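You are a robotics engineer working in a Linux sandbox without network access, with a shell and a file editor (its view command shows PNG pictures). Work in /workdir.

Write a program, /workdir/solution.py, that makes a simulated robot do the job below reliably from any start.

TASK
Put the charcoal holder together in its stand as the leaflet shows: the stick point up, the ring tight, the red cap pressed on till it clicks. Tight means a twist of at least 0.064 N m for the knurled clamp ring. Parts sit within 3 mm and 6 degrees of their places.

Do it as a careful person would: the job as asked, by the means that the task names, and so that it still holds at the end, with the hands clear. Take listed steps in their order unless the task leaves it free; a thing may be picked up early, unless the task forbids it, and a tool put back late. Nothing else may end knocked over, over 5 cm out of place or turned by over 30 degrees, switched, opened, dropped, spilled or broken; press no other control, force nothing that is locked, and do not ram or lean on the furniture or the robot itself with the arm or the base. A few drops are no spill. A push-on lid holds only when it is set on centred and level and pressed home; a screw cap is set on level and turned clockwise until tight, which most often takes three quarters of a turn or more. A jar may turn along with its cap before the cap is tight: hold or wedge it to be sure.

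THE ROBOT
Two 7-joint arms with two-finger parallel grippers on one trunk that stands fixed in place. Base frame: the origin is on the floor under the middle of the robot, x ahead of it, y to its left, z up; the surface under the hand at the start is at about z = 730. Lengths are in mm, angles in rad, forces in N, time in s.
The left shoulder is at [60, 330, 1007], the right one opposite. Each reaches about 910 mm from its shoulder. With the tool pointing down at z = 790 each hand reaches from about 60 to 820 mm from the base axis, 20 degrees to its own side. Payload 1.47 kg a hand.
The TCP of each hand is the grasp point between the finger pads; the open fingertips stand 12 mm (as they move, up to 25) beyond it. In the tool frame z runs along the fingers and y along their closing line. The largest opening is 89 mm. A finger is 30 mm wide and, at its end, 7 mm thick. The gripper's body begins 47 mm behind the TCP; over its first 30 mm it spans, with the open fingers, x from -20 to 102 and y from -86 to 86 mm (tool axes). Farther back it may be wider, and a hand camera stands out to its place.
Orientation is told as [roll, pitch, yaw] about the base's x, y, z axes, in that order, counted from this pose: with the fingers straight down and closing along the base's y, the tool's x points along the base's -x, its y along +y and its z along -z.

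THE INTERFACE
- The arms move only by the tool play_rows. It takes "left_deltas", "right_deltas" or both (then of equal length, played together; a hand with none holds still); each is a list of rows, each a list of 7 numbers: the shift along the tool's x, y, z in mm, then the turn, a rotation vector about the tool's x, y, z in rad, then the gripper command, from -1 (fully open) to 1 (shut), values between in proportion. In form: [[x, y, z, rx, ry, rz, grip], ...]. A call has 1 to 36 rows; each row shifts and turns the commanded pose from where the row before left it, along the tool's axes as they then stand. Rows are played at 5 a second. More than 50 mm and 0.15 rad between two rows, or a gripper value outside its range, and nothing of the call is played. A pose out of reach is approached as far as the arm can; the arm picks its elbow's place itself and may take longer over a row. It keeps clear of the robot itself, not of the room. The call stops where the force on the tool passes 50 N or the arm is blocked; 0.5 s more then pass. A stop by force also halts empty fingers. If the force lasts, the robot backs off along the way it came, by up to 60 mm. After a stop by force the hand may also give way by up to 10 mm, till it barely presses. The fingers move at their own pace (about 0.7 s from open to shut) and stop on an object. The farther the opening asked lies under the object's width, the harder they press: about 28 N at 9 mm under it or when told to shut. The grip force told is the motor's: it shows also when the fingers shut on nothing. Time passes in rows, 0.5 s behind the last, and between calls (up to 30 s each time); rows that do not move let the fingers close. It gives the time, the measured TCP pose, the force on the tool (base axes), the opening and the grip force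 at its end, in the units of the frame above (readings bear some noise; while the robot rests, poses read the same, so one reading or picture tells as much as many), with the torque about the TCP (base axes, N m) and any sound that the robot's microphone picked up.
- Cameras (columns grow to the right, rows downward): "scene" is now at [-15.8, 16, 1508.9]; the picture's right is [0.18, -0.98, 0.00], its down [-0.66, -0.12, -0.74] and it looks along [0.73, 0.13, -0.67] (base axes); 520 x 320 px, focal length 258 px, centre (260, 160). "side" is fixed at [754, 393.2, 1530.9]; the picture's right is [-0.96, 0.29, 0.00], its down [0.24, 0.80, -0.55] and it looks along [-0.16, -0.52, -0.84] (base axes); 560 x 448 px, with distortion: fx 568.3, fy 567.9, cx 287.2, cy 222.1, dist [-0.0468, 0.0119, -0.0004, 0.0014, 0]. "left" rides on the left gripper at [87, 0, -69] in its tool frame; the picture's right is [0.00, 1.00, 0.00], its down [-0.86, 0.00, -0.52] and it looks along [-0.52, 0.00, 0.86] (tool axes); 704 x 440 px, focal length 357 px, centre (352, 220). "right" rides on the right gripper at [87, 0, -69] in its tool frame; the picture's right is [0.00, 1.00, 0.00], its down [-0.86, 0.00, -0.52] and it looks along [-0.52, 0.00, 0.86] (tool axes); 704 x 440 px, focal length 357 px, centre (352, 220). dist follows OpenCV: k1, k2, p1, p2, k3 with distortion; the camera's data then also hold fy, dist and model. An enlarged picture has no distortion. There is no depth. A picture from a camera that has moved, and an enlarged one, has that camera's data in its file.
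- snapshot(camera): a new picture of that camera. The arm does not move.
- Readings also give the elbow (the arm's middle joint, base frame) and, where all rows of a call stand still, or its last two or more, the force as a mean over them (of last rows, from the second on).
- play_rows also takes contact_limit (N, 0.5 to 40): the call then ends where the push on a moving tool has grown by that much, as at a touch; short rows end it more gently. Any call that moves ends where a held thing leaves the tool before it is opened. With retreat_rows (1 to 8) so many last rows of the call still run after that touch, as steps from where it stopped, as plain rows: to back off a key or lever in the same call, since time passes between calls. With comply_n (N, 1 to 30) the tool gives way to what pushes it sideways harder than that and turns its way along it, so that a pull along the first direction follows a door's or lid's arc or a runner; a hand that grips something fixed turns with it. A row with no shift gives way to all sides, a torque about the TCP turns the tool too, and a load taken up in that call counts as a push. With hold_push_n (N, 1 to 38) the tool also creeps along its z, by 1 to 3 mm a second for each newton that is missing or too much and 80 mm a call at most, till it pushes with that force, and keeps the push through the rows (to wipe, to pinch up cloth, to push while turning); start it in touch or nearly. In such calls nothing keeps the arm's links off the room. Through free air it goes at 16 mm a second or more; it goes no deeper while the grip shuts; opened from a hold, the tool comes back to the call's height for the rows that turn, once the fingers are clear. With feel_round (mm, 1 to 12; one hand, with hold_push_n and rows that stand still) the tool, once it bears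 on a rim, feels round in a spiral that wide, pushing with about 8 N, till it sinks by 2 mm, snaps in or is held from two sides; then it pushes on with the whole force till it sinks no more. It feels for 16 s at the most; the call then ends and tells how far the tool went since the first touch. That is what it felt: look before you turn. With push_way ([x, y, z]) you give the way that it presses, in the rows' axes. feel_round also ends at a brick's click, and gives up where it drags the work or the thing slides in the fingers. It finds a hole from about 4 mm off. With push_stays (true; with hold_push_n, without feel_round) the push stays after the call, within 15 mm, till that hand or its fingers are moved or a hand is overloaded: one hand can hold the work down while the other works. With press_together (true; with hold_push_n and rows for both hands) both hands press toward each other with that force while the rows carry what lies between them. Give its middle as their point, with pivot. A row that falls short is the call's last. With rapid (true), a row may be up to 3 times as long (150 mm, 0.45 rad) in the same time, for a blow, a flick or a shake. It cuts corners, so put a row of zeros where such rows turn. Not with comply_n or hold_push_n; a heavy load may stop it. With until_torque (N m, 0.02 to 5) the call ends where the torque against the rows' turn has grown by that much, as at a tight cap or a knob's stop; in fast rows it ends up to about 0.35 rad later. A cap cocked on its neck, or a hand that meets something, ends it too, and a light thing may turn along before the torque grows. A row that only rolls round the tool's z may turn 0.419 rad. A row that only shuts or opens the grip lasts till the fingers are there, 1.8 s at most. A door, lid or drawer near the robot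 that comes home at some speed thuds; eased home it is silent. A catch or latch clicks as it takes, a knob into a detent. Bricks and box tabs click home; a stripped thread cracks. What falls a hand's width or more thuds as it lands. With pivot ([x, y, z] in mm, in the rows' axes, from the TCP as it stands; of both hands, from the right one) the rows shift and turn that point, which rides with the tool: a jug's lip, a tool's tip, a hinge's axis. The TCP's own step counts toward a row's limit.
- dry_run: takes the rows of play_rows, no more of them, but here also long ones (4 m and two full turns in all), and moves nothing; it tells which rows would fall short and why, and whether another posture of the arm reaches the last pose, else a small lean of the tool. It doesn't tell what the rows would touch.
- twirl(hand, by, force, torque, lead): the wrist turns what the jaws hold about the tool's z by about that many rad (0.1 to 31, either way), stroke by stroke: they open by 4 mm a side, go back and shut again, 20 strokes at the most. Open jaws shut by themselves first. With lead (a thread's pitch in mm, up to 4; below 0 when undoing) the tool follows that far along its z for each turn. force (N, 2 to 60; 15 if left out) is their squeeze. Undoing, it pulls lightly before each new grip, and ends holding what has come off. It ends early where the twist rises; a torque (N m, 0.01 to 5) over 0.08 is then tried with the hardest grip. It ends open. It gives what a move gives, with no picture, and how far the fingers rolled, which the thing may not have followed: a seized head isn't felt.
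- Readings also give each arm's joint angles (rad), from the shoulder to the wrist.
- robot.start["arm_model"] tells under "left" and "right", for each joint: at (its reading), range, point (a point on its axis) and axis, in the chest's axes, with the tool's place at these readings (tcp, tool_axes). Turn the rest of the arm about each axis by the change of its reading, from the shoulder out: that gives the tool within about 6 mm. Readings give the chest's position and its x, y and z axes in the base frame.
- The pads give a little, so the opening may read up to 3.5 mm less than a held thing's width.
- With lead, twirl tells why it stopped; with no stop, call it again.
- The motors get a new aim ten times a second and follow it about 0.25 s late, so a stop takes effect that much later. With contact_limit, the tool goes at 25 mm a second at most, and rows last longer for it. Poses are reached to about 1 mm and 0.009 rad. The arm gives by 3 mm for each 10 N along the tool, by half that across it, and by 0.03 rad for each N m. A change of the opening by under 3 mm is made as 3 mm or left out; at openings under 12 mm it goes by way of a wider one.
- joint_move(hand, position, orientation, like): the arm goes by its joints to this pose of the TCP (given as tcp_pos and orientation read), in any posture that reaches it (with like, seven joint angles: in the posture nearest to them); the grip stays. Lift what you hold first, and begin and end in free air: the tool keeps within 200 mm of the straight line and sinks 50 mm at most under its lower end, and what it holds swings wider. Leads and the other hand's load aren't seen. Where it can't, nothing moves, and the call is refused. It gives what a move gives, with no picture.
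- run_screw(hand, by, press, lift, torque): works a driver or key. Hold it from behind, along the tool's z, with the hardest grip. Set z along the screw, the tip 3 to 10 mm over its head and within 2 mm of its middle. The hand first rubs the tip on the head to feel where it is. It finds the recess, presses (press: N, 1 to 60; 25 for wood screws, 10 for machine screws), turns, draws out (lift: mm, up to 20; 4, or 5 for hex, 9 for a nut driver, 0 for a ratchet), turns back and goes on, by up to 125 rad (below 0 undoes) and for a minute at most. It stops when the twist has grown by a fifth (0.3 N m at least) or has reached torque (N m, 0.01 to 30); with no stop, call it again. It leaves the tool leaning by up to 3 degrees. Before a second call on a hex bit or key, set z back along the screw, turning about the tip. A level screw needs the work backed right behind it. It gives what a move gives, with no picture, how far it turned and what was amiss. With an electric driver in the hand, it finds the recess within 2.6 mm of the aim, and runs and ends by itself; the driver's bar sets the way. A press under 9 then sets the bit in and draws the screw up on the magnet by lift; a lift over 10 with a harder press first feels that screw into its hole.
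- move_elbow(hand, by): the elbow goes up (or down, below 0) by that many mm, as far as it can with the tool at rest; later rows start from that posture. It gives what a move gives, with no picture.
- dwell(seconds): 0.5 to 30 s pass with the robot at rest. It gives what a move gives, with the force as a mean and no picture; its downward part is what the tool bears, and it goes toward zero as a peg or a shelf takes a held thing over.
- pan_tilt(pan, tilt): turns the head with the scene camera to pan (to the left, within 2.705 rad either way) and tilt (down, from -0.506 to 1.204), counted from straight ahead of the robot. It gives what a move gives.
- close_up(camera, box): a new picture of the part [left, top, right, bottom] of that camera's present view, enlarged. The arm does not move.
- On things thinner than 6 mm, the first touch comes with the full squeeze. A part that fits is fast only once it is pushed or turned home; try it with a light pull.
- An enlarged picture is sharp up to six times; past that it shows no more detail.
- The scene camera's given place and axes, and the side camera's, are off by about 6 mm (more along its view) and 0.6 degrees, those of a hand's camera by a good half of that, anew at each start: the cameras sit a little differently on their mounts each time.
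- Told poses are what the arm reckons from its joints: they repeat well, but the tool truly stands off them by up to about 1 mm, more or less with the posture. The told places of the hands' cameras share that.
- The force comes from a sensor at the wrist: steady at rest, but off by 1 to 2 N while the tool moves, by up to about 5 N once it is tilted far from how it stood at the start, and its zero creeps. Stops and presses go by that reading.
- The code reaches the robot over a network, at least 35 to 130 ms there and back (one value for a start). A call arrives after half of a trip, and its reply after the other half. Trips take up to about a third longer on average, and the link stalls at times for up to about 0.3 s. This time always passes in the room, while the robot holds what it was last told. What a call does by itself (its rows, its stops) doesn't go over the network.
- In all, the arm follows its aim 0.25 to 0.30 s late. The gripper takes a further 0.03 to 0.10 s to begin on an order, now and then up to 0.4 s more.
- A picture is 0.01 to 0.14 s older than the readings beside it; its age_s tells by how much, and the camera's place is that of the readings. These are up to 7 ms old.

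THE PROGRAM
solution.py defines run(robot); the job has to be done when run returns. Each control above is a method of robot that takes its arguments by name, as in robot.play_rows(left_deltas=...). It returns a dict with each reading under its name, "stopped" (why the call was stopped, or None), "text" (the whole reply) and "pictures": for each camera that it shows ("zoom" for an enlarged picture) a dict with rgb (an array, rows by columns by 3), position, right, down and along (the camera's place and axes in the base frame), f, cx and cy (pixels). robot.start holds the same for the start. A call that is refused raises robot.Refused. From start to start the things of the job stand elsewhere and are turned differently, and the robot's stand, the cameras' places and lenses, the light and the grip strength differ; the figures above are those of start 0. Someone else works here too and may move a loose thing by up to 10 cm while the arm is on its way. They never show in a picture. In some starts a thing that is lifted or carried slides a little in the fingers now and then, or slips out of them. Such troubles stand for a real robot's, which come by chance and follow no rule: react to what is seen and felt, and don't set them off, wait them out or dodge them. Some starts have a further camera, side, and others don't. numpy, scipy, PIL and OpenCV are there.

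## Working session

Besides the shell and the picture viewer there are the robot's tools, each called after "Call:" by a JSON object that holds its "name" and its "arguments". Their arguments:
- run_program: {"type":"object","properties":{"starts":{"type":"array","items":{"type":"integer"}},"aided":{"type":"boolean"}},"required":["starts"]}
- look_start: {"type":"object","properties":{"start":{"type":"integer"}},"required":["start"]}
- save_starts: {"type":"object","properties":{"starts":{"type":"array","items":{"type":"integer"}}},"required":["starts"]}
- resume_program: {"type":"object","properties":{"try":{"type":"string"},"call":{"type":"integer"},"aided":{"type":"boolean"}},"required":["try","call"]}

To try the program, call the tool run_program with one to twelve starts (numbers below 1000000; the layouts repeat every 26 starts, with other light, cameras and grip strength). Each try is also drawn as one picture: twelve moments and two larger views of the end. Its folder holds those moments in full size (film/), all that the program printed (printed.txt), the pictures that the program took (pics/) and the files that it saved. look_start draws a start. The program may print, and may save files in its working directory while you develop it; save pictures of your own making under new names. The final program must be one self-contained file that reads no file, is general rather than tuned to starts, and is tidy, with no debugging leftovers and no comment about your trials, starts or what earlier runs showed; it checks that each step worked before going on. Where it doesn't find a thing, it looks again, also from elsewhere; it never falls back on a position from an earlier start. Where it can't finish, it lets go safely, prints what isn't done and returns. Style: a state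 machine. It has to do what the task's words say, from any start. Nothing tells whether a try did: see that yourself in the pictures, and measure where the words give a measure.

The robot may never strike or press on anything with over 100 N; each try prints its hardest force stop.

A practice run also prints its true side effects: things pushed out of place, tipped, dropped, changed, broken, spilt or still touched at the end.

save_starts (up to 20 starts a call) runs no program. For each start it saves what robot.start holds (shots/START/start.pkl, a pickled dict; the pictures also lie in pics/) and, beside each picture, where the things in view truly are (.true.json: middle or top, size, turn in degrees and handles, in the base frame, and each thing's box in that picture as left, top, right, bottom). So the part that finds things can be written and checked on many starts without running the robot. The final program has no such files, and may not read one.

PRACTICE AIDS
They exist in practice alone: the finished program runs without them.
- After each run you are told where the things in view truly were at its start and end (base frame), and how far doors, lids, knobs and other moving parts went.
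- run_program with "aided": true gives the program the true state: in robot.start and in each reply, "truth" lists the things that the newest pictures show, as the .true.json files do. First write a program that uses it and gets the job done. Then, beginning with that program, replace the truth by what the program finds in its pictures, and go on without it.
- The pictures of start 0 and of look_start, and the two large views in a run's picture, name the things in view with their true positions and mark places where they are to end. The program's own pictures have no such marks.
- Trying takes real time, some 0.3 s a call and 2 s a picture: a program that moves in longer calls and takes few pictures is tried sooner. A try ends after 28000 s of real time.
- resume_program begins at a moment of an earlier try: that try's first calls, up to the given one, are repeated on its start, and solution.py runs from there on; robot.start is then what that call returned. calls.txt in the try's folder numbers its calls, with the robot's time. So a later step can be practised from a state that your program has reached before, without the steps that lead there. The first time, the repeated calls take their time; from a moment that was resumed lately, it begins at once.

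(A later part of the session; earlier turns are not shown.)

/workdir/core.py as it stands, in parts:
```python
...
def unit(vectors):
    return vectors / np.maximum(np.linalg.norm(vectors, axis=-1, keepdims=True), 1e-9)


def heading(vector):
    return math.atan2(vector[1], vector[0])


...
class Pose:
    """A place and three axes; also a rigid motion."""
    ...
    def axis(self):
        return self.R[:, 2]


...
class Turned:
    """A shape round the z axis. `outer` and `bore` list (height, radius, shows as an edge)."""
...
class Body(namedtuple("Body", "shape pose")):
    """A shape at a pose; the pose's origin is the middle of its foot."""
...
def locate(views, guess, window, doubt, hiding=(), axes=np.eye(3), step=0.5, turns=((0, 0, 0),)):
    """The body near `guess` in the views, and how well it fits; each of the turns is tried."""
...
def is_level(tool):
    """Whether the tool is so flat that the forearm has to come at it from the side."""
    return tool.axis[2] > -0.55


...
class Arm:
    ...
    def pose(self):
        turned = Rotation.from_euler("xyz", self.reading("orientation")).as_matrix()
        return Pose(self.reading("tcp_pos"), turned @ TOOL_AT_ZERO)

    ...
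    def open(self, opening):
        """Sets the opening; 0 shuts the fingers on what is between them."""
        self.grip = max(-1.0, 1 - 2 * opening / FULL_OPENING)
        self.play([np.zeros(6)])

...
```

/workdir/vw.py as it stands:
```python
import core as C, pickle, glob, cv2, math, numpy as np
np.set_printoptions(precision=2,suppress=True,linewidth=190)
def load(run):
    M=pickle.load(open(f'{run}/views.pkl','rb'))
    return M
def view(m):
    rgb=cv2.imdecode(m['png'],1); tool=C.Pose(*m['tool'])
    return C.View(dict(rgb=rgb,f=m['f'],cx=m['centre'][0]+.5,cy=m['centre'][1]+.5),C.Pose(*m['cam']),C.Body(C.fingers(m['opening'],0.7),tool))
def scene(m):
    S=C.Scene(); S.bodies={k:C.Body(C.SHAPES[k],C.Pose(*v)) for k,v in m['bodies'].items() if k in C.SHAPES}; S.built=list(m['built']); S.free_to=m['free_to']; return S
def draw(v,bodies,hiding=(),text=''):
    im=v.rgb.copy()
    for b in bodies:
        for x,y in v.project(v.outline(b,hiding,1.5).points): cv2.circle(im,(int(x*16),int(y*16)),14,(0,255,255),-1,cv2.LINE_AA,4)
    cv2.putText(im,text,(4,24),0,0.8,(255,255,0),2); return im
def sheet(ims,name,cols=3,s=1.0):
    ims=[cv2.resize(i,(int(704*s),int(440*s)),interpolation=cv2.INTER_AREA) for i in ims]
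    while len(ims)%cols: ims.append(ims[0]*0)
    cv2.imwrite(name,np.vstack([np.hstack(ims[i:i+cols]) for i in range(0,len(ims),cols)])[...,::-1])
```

```bash
cd /workdir && cat > t43.py <<'E'
from vw import *
import sys
run=sys.argv[1]; M=load(run)
for m in M:
    if m['state']=='aim' and m['part']=='barrel':
        t=m['truth']; print(m['n'],m['f'],m['opening'],{k:v for k,v in t['barrel'].items() if k not in('box',)}); 
        break
print({k:v for k,v in t['stand'].items() if k!='box'})
ims=[]
for m in M:
    if m['state']=='aim' and m['part']=='barrel':
        ims.append(view(m).rgb)
sheet(ims[:6],'o.jpg',2,1.0)
E
python t43.py runs/033_start164; grep -n "FIT" runs/033_start164/log.txt | awk -F: '$1>330 && $1<400' | cut -c1-200 | head -5; awk '/== aim barrel/{f=1} /== insert/{f=0} f' runs/033_start164/log.txt | cut -c1-200 | head -48
```

```text
138 800.5 23.0 {'name': 'walnut holder barrel', 'centre': [578.0, -19.0, 834.0], 'size': [20.0, 23.0, 94.0], 'yaw': 28.0, 'tilt': 1, 'foot_top_z': [786.0, 881.0]}
{'name': 'iron holder stand', 'centre': [690.0, 21.0, 748.0], 'size': [92.0, 92.0, 36.0], 'yaw': -88.0, 'tilt': 0, 'foot_top_z': [730.0, 766.0]}
339:   FIT barrel q=0.73 moved=[ 0.3 -0.7 -0.3] mid=[577.3 -18.8 832.3] tilt=0.5 err=[-0.7  0.2 -1.7] true_tilt=1
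340:   FIT barrel q=0.45 moved=[-4.6  2.4  6.5] mid=[576.4 -18.3 814.9] tilt=5.8 err=[ -1.6   0.7 -19.1] true_tilt=1
341:   FIT barrel q=0.48 moved=[-0.3 -0.3  1.6] mid=[577.2 -18.9 818.3] tilt=0.8 err=[ -0.8   0.1 -15.7] true_tilt=1
342:   FIT barrel q=0.71 moved=[ 0.6 -0.8  7. ] mid=[577.7 -19.  831.6] tilt=0.5 err=[-0.3  0.  -2.4] true_tilt=1
343:   FIT barrel q=0.73 moved=[ 0.4 -0.7 -0.7] mid=[577.5 -18.9 832. ] tilt=0.5 err=[-0.5  0.1 -2. ] true_tilt=1
== aim barrel right 329
138 close_up camera=right box=[193, 244, 507, 440]
   FIT barrel q=0.73 moved=[ 0.3 -0.7 -0.3] mid=[577.3 -18.8 832.3] tilt=0.5 err=[-0.7  0.2 -1.7] true_tilt=1
   FIT barrel q=0.45 moved=[-4.6  2.4  6.5] mid=[576.4 -18.3 814.9] tilt=5.8 err=[ -1.6   0.7 -19.1] true_tilt=1
   FIT barrel q=0.48 moved=[-0.3 -0.3  1.6] mid=[577.2 -18.9 818.3] tilt=0.8 err=[ -0.8   0.1 -15.7] true_tilt=1
   FIT barrel q=0.71 moved=[ 0.6 -0.8  7. ] mid=[577.7 -19.  831.6] tilt=0.5 err=[-0.3  0.  -2.4] true_tilt=1
   FIT barrel q=0.73 moved=[ 0.4 -0.7 -0.7] mid=[577.5 -18.9 832. ] tilt=0.5 err=[-0.5  0.1 -2. ] true_tilt=1
   FIT barrel q=0.74 moved=[ 0.2 -0.7 -8.2] mid=[577.2 -18.8 832.4] tilt=0.5 err=[-0.8  0.2 -1.6] true_tilt=1
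   FIT barrel q=0.46 moved=[ 0.4 -0.3  0.3] mid=[576.6 -18.4 815.2] tilt=5.3 err=[ -1.4   0.6 -18.8] true_tilt=1
   FIT barrel q=0.51 moved=[-0.2 -0.   0. ] mid=[577.1 -18.9 818.3] tilt=1.0 err=[ -0.9   0.1 -15.7] true_tilt=1
   FIT barrel q=0.78 moved=[-0.5  0.1  0.2] mid=[577.4 -18.9 831.9] tilt=0.7 err=[-0.6  0.1 -2.1] true_tilt=1
   FIT barrel q=0.78 moved=[-0.3  0.  -0.1] mid=[577.4 -18.9 831.9] tilt=0.7 err=[-0.6  0.1 -2.1] true_tilt=1
   FIT barrel q=0.78 moved=[-0.1 -0.1 -0.5] mid=[577.4 -18.9 831.9] tilt=0.7 err=[-0.6  0.1 -2.1] true_tilt=1
   FIT barrel q=0.79 moved=[-0. -0.  0.] mid=[577.4 -18.9 831.9] tilt=0.7 err=[-0.6  0.1 -2.1] true_tilt=1
139 close_up camera=right box=[130, 254, 311, 367]
   FIT stand q=0.52 moved=[-1.9  0.4  0. ] mid=[685.2  21.4 748. ] tilt=0.0 err=[-4.8  0.4  0. ] true_tilt=0
== aim barrel right 429
205 close_up camera=right box=[193, 244, 507, 440]
   FIT barrel q=0.54 moved=[-0.8  0.7 -0.1] mid=[578.3 -27.  832.3] tilt=1.6 err=[ 1.3 -1.  -1.7] true_tilt=4
   FIT barrel q=0.43 moved=[-8.8  4.1  5.4] mid=[574.6 -25.5 813.5] tilt=7.5 err=[ -2.4   0.5 -20.5] true_tilt=4
   FIT barrel q=0.50 moved=[-4.2  1.8  5.5] mid=[575.1 -25.8 822. ] tilt=1.9 err=[ -1.9   0.2 -12. ] true_tilt=4
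   FIT barrel q=0.72 moved=[-5.3  2.3  7.8] mid=[576.2 -26.3 832.1] tilt=4.8 err=[-0.8 -0.3 -1.9] true_tilt=4
   FIT barrel q=0.73 moved=[-4.9  2.1  0.3] mid=[576.2 -26.2 832.6] tilt=4.3 err=[-0.8 -0.2 -1.4] true_tilt=4
   FIT barrel q=0.72 moved=[-5.   2.2 -6.9] mid=[575.9 -26.2 833.4] tilt=4.2 err=[-1.1 -0.2 -0.6] true_tilt=4
   FIT barrel q=0.45 moved=[-0.1 -0.   0.1] mid=[574.5 -25.5 813.6] tilt=7.4 err=[ -2.5   0.5 -20.4] true_tilt=4
   FIT barrel q=0.51 moved=[-0.6  0.3 -0.2] mid=[574.9 -25.7 821.7] tilt=2.5 err=[ -2.1   0.3 -12.3] true_tilt=4
   FIT barrel q=0.75 moved=[ 0.1 -0.1  0.3] mid=[576.1 -26.2 832.4] tilt=4.6 err=[-0.9 -0.2 -1.6] true_tilt=4
   FIT barrel q=0.75 moved=[-0.3  0.1 -0.1] mid=[576.1 -26.2 832.5] tilt=4.5 err=[-0.9 -0.2 -1.5] true_tilt=4
   FIT barrel q=0.75 moved=[-0.1  0.  -0.9] mid=[576.1 -26.2 832.5] tilt=4.5 err=[-0.9 -0.2 -1.5] true_tilt=4
   FIT barrel q=0.76 moved=[-0. -0.  0.] mid=[576.1 -26.2 832.5] tilt=4.5 err=[-0.9 -0.2 -1.5] true_tilt=4
206 close_up camera=right box=[131, 255, 311, 368]
   FIT stand q=0.50 moved=[-0.3 -0.8  0. ] mid=[685.   20.6 748. ] tilt=0.0 err=[-5.  -0.4  0. ] true_tilt=0
== aim barrel right 532
272 close_up camera=right box=[179, 226, 521, 440]
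   FIT barrel q=0.51 moved=[-1.6  0.9  0.2] mid=[576.8 -25.8 833.1] tilt=2.3 err=[ 0.8 -0.8 -1.9] true_tilt=4
   FIT barrel q=0.50 moved=[-7.6  3.7  8.3] mid=[574.  -24.5 817. ] tilt=6.7 err=[ -2.    0.5 -18. ] true_tilt=4
   FIT barrel q=0.53 moved=[-4.1  2.   5.3] mid=[574.1 -24.5 822.3] tilt=2.1 err=[ -1.9   0.5 -12.7] true_tilt=4
   FIT barrel q=0.60 moved=[-6.9  3.4  6.3] mid=[575.6 -25.2 830.9] tilt=7.9 err=[-0.4 -0.2 -4.1] true_tilt=4
   FIT barrel q=0.73 moved=[-5.3  2.5  0.1] mid=[575.3 -25.1 832.9] tilt=5.1 err=[-0.7 -0.1 -2.1] true_tilt=4
   FIT barrel q=0.73 moved=[-4.8  2.3 -7.2] mid=[575.1 -25.  833.6] tilt=4.3 err=[-0.9  0.  -1.4] true_tilt=4
   FIT barrel q=0.52 moved=[ 0.3 -0.2  1.6] mid=[574.  -24.4 818.6] tilt=6.2 err=[ -2.    0.6 -16.4] true_tilt=4
   FIT barrel q=0.53 moved=[-0.2  0.1  0.3] mid=[574.  -24.4 822.6] tilt=2.1 err=[ -2.    0.6 -12.4] true_tilt=4
   FIT barrel q=0.68 moved=[ 1.2 -0.6  1.6] mid=[575.2 -25.  832.7] tilt=5.6 err=[-0.8 -0.  -2.3] true_tilt=4
   FIT barrel q=0.74 moved=[ 0.2 -0.1  0.4] mid=[575.1 -25.  833.3] tilt=4.6 err=[-0.9 -0.  -1.7] true_tilt=4
   FIT barrel q=0.74 moved=[-0.2  0.1 -0.3] mid=[575.2 -25.  833.3] tilt=4.6 err=[-0.8 -0.  -1.7] true_tilt=4
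   FIT barrel q=0.75 moved=[-0.  0.  0.] mid=[575.2 -25.  833.3] tilt=4.6 err=[-0.8 -0.  -1.7] true_tilt=4
273 close_up camera=right box=[132, 270, 311, 381]
   FIT stand q=0.49 moved=[-0.1  0.1  0. ] mid=[684.9  20.8 748. ] tilt=0.0 err=[-5.1 -0.2  0. ] true_tilt=0
```

View /workdir/o.jpg

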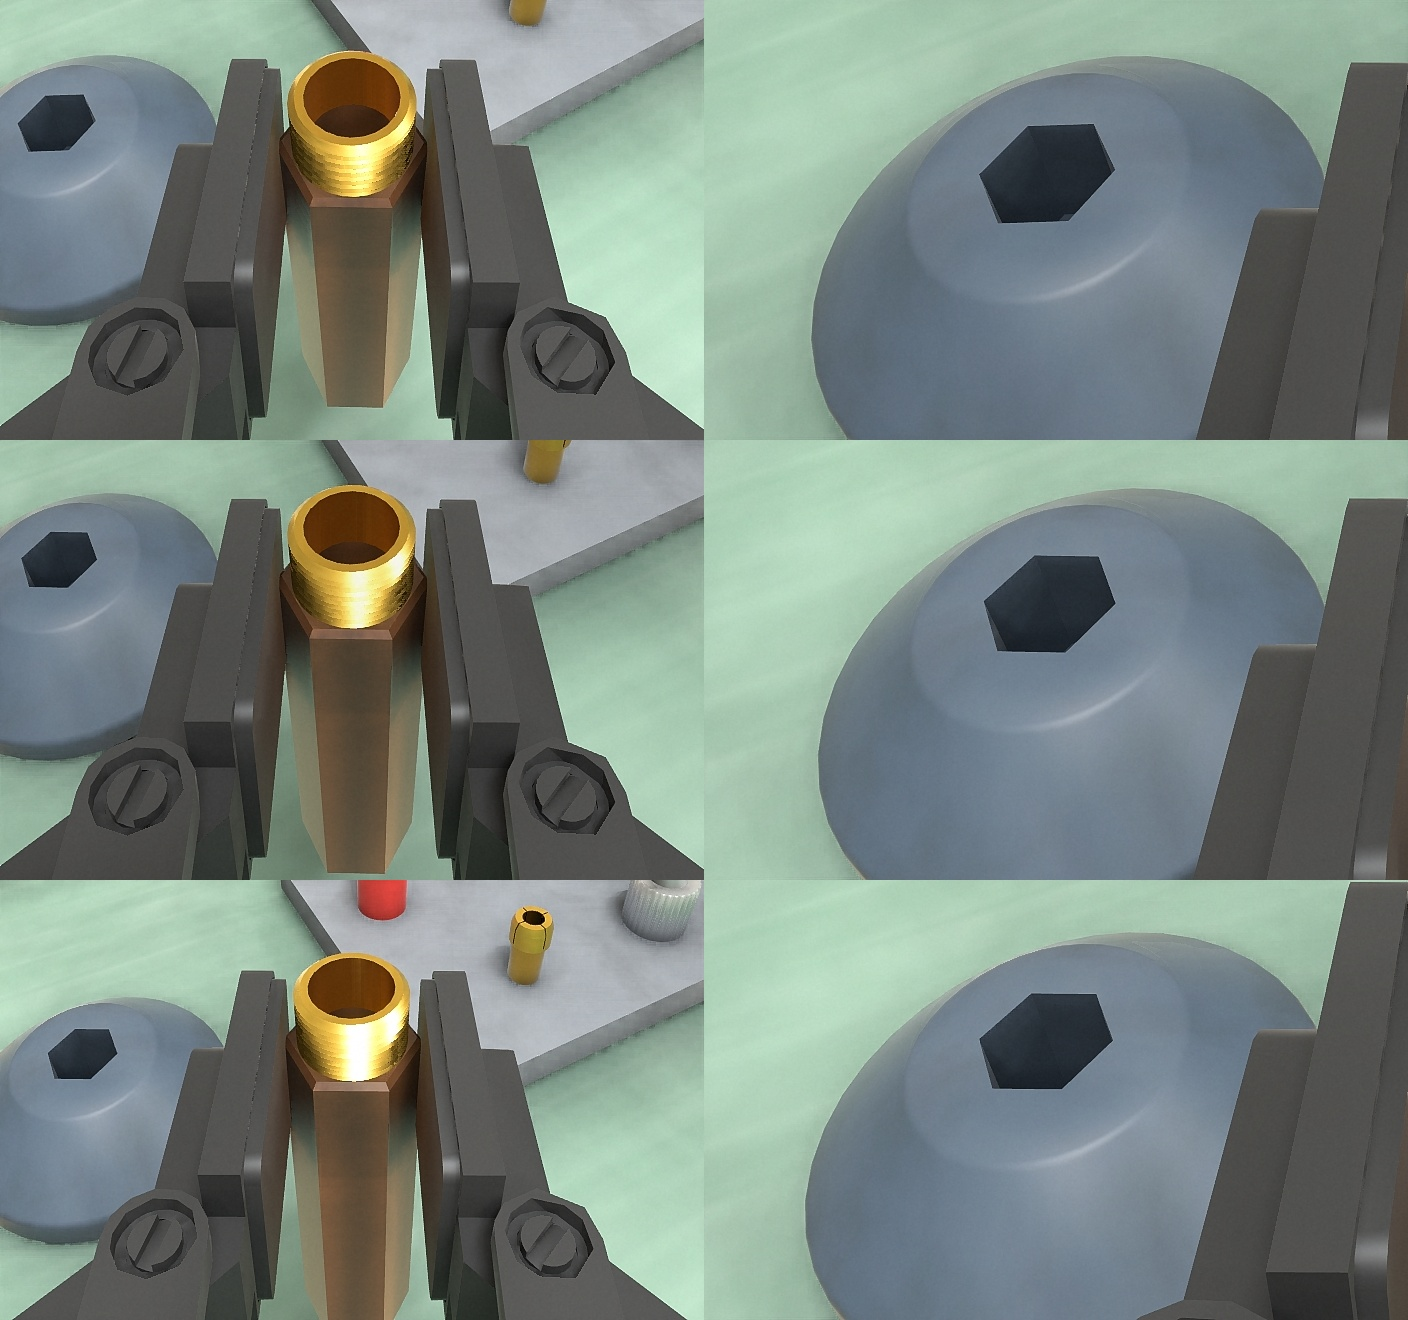

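```bash
cd /workdir && cat > t44.py <<'E'
from vw import *
import sys,re
# errors of the holder's sighting in the aim state, level or not
for run in sorted(glob.glob('runs/029*')+glob.glob('runs/03*')):
    try: M=load(run)
    except Exception: continue
    by={m['n']:m for m in M}
    st=None;n=0
    for l in open(run+'/log.txt'):
        if l.startswith('=='): st=l.split()[1:3]
        elif l[0].isdigit(): n=int(l.split()[0]); last=l
        elif 'FIT' in l and st[0]=='aim' and l.split()[1]!=st[1] and n in by:
            m=by[n]; tool=C.Pose(*m['tool'])
            if C.is_level(tool):
                e=np.array(re.search(r'err=\[(.*?)\]',l).group(1).split(),float)
                mid=np.array(re.search(r'mid=\[(.*?)\]',l).group(1).split(),float)
                los=C.unit((mid-m['cam'][0])*(1,1,0))
                print(run[5:],n,m['side'],st[1],l.split()[2],'err along',round(e@los,1),'across',round(e@np.cross(C.UP,los),1),'dist',round(np.linalg.norm(mid-m['cam'][0])),'tilt',round(math.acos(-tool.axis[2]),2))
E
python t44.py | awk '{k=$1 $4; if(c[k]++<2) print}'
cat > t45.py <<'E'
from vw import *
M=load('runs/033_start164')
ims=[]
for m in M:
    if m['n']==139:
        v=view(m); S=scene(m); g=S.bodies['stand']
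        b,q=C.locate([v],g,(6,6,0),(3,3,0,0,0,0.3),turns=C.HEX_TURNS); print(b.pose.p,q)
        ims.append(draw(v,[b]))
        t=C.Body(g.shape,C.Pose((690,21,730),b.pose.R)); ims.append(draw(v,[t]))
sheet(ims,'o.jpg',2,1.0)
E
python t45.py
```

```text
029_start78 224 right cap q=0.54 err along 0.5 across -0.1 dist 248 tilt 1.37
030_start27 59 left barrel q=0.67 err along -2.0 across 0.1 dist 287 tilt 1.37
030_start27 129 left collet q=0.70 err along 0.6 across 0.1 dist 268 tilt 1.38
030_start27 343 right cap q=0.54 err along -0.9 across -0.5 dist 256 tilt 1.36
030_start28 134 left collet q=0.72 err along 0.4 across 0.4 dist 266 tilt 1.37
030_start28 200 right stick q=0.74 err along -2.0 across 0.1 dist 273 tilt 1.57
030_start29 59 left barrel q=0.59 err along -1.6 across 0.2 dist 269 tilt 1.37
030_start29 126 left barrel q=0.59 err along -2.2 across -0.2 dist 270 tilt 1.37
030_start29 203 right collet q=0.68 err along 0.7 across 0.1 dist 266 tilt 1.36
030_start29 335 right ring q=0.75 err along 1.4 across -0.0 dist 250 tilt 1.57
030_start29 424 left cap q=0.56 err along -0.7 across 1.5 dist 240 tilt 1.37
030_start31 166 right collet q=0.63 err along -1.1 across -1.1 dist 258 tilt 1.37
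030_start31 271 left stick q=0.67 err along 1.9 across -0.5 dist 272 tilt 1.57
030_start31 423 left cap q=0.53 err along 0.5 across -0.3 dist 245 tilt 1.37
030_start32 122 left collet q=0.67 err along 2.0 across -0.5 dist 266 tilt 1.57
032_start136 124 right collet q=0.71 err along 0.4 across 0.1 dist 259 tilt 1.37
032_start136 326 left cap q=0.54 err along 0.6 across -0.0 dist 227 tilt 1.37
033_start156 79 right barrel q=0.49 err along -1.5 across -0.7 dist 248 tilt 1.37
033_start156 170 right barrel q=0.51 err along -2.4 across -1.0 dist 249 tilt 1.42
033_start156 406 right collet q=0.71 err along 1.0 across -0.8 dist 268 tilt 1.57
033_start156 522 right stick q=0.78 err along 0.1 across -0.9 dist 274 tilt 1.56
033_start156 590 right ring q=0.71 err along -0.2 across -1.0 dist 256 tilt 1.57
033_start156 756 left cap q=0.54 err along 0.5 across 0.4 dist 241 tilt 1.37
033_start157 280 right ring q=0.33 err along -145.2 across -101.4 dist 252 tilt 1.37
033_start157 292 right ring q=0.34 err along -143.6 across -104.3 dist 254 tilt 1.38
033_start158 114 left collet q=0.70 err along 0.1 across 1.0 dist 254 tilt 1.57
033_start158 181 right stick q=0.78 err along 0.8 across 0.4 dist 245 tilt 1.57
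033_start158 350 left cap q=0.51 err along 0.1 across 0.8 dist 238 tilt 1.37
033_start159 122 left collet q=0.65 err along 3.7 across -1.3 dist 275 tilt 1.57
033_start159 369 right cap q=0.57 err along -1.1 across 0.0 dist 247 tilt 1.57
033_start160 60 left barrel q=0.67 err along -0.3 across -0.0 dist 288 tilt 1.37
033_start160 120 left barrel q=0.66 err along -0.8 across 1.0 dist 288 tilt 1.34
033_start160 271 right stick q=0.74 err along 0.3 across -0.1 dist 267 tilt 1.57
033_start160 343 left ring q=0.73 err along 1.1 across 0.4 dist 257 tilt 1.37
033_start160 457 left cap q=0.53 err along 1.0 across 0.5 dist 254 tilt 1.37
033_start161 142 left collet q=0.72 err along 0.0 across -0.7 dist 263 tilt 1.37
033_start161 211 right stick q=0.64 err along -3.8 across -0.7 dist 270 tilt 1.57
033_start161 416 left cap q=0.52 err along 0.0 across -0.6 dist 251 tilt 1.36
033_start162 144 left collet q=0.64 err along -1.8 across -1.3 dist 262 tilt 1.37
033_start162 219 right stick q=0.75 err along -1.2 across -0.2 dist 267 tilt 1.57
033_start162 317 right ring q=0.77 err along -0.8 across -0.0 dist 246 tilt 1.37
033_start163 136 right collet q=0.69 err along 1.3 across -1.1 dist 269 tilt 1.57
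033_start163 269 right ring q=0.67 err along 1.9 across -1.2 dist 252 tilt 1.37
033_start164 139 right barrel q=0.52 err along -4.8 across 0.6 dist 277 tilt 1.37
033_start164 206 right barrel q=0.50 err along -5.0 across 0.2 dist 279 tilt 1.37
033_start165 121 left barrel q=0.65 err along -1.3 across 0.7 dist 279 tilt 1.37
033_start165 174 left barrel q=0.62 err along -1.3 across 0.1 dist 280 tilt 1.37
033_start165 295 left collet q=0.70 err along 1.3 across 0.2 dist 264 tilt 1.56
033_start165 361 left stick q=0.78 err along -0.0 across 0.9 dist 277 tilt 1.57
033_start165 434 left ring q=0.75 err along 0.8 across 0.4 dist 253 tilt 1.57
033_start165 522 left cap q=0.54 err along 0.5 across -0.3 dist 244 tilt 1.57
[685.21  21.42 730.  ] 0.5213353827708778
```

View /workdir/o.jpg

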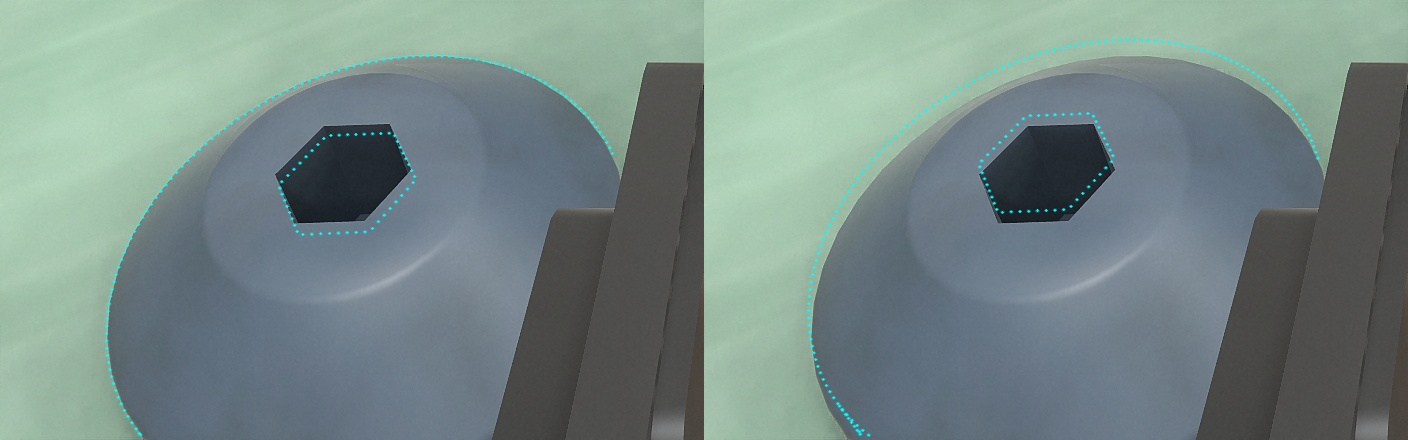

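```bash
cd /workdir && cat > t46.py <<'E'
from vw import *
import sys,re
from multiprocessing import Pool
SOCKET = C.Turned([(35, 12, 0), (36, 12, 0)], [(35, 10.2, 0), (36, 10.2, 1)], hex_bore=True)
def one(run):
    out=[]
    try: M=load(run)
    except Exception: return out
    prev=None;k=0
    for m in M:
        if m['state']=='aim' and m['part']=='barrel':
            if prev and prev['n']==m['n']-1 and k<2:
                k+=1
                v=view(m); S=scene(m); g=S.bodies['stand']; t=m['truth']['stand']
                r=[]
                for shape in (g.shape,SOCKET):
                    b,q=C.locate([v],C.Body(shape,g.pose),(6,6,0),(3,3,0,0,0,0.3),turns=C.HEX_TURNS)
                    e=b.pose.p-t['centre']; los=C.unit((b.pose.p-m['cam'][0])*(1,1,0))
                    r+=[q,e@los,e@np.cross(C.UP,los),math.degrees(math.remainder(C.heading(b.pose.R@C.X)-math.radians(t['yaw']),C.SIXTH))]
                out.append((run[5:],m['n'],C.is_level(C.Pose(*m['tool'])),np.array(r)))
            prev=m
    return out
if __name__=='__main__':
    R=sum(Pool(2).map(one,sorted(glob.glob('runs/029*')+glob.glob('runs/03*'))),[])
    for r in sorted(R,key=lambda r:r[2]): print(*r)
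    for lv in (False,True):
        A=np.array([r[3] for r in R if r[2]==lv]); print(lv,A.mean(0),A.std(0))
E
OMP_NUM_THREADS=1 OPENBLAS_NUM_THREADS=1 python t46.py
```

```text
029_start11 31 False [ 0.82  0.02 -0.34 -0.23  0.96  0.12 -0.44 -0.24]
029_start5 30 False [ 0.83  0.44 -0.52  0.4   0.95  0.59 -0.55  0.46]
029_start6 30 False [ 0.77  0.42 -0.04 -0.34  0.92  0.51  0.03 -0.5 ]
029_start78 31 False [ 0.77  0.09 -0.94 -0.38  0.98  0.22 -0.96 -0.53]
029_start79 30 False [ 0.76 -0.7  -0.5   0.05  0.98 -0.47 -0.5   0.34]
029_start80 30 False [ 0.88 -0.41  0.9  -0.19  0.98 -0.39  0.94 -0.24]
029_start81 31 False [ 0.61 -0.23  0.14 -0.45  0.92  0.    0.18 -0.09]
029_start82 30 False [ 0.62 -0.09  0.42  0.49  0.87  0.03  0.46  0.44]
029_start85 31 False [0.83 0.08 0.09 0.4  0.86 0.15 0.14 0.22]
029_start86 31 False [0.86 0.45 0.31 0.14 0.97 0.52 0.28 0.2 ]
029_start87 30 False [ 0.71 -0.11 -0.3  -0.05  0.97  0.29 -0.24  0.21]
029_start88 30 False [ 0.71 -0.04 -0.68  0.73  0.94  0.12 -0.61  0.36]
030_start28 55 False [ 0.49  0.48  1.18 -0.22  0.83  0.29  1.16 -0.02]
030_start31 56 False [ 0.81  0.82 -0.86  0.46  0.97  0.81 -0.78  0.57]
030_start32 56 False [ 0.82 -0.06 -0.33 -0.61  0.96  0.07 -0.32 -0.49]
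030_start33 60 False [ 0.76 -0.59  0.59  0.62  0.96 -0.43  0.52  0.32]
032_start130 31 False [ 0.81 -0.11 -0.2  -0.2   0.97  0.03 -0.17 -0.25]
032_start131 30 False [ 0.07 -9.4  50.09 15.33  0.18 13.92 55.6  -5.94]
032_start131 39 False [ 0.84  0.38 -0.38  0.49  0.91  0.43 -0.32  0.47]
032_start134 39 False [0.73 1.19 0.42 0.22 0.96 1.14 0.53 0.4 ]
032_start136 48 False [ 0.73  0.05 -0.39 -0.37  0.98  0.16 -0.39 -0.37]
032_start138 47 False [ 0.85  1.11 -0.49 -0.13  0.97  1.19 -0.57 -0.02]
033_start157 55 False [ 0.82 -0.71 -0.12  0.13  0.99 -0.53 -0.16  0.29]
033_start158 52 False [ 0.8   0.16  0.74 -0.39  0.97  0.26  0.61 -0.32]
033_start159 56 False [ 0.78  0.3   0.17 -0.1   0.96  0.39  0.17 -0.14]
033_start161 51 False [ 0.79 -0.34 -1.01  0.83  0.85 -0.19 -0.81  0.32]
033_start162 51 False [ 0.79  0.29 -0.02 -0.49  0.97  0.39  0.02 -0.53]
033_start163 52 False [0.84 0.16 0.61 0.14 0.9  0.21 0.62 0.19]
030_start27 59 True [ 0.67 -2.04  0.09  1.02  0.97 -0.19  0.15  0.21]
030_start29 59 True [ 0.59 -1.63  0.13 -6.27  0.97  0.34  0.32  0.05]
030_start29 126 True [ 0.59 -2.14 -0.14 -0.74  0.97 -0.14  0.08  0.07]
033_start156 79 True [ 0.49 -1.47 -0.65 11.73  0.98  1.11 -0.57 -0.12]
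033_start156 170 True [  0.51  -2.48  -0.99 -27.71   0.98   0.26  -0.95  -0.15]
033_start160 60 True [ 0.67 -0.25 -0.06  4.1   0.96  1.18  0.06  0.37]
033_start160 120 True [ 0.66 -0.75  1.05 -0.2   0.97  0.84  0.88  0.14]
033_start164 139 True [ 0.52 -4.78  0.59  0.74  0.89 -2.33  0.55  0.16]
033_start164 206 True [ 0.5  -5.06  0.17  0.43  0.9  -2.59  0.06 -0.04]
033_start165 121 True [  0.65  -1.32   0.74 -13.84   0.98   0.49   0.65   0.15]
033_start165 174 True [ 0.62 -1.27  0.14  8.96  0.98  0.65  0.04  0.11]
False [ 0.75 -0.23  1.73  0.58  0.92  0.71  1.94 -0.17] [ 0.15  1.82  9.32  2.86  0.15  2.57 10.34  1.16]
True [ 0.59 -2.11  0.1  -1.98  0.96 -0.03  0.11  0.09] [ 0.07  1.45  0.56 10.41  0.03  1.22  0.5   0.14]
```

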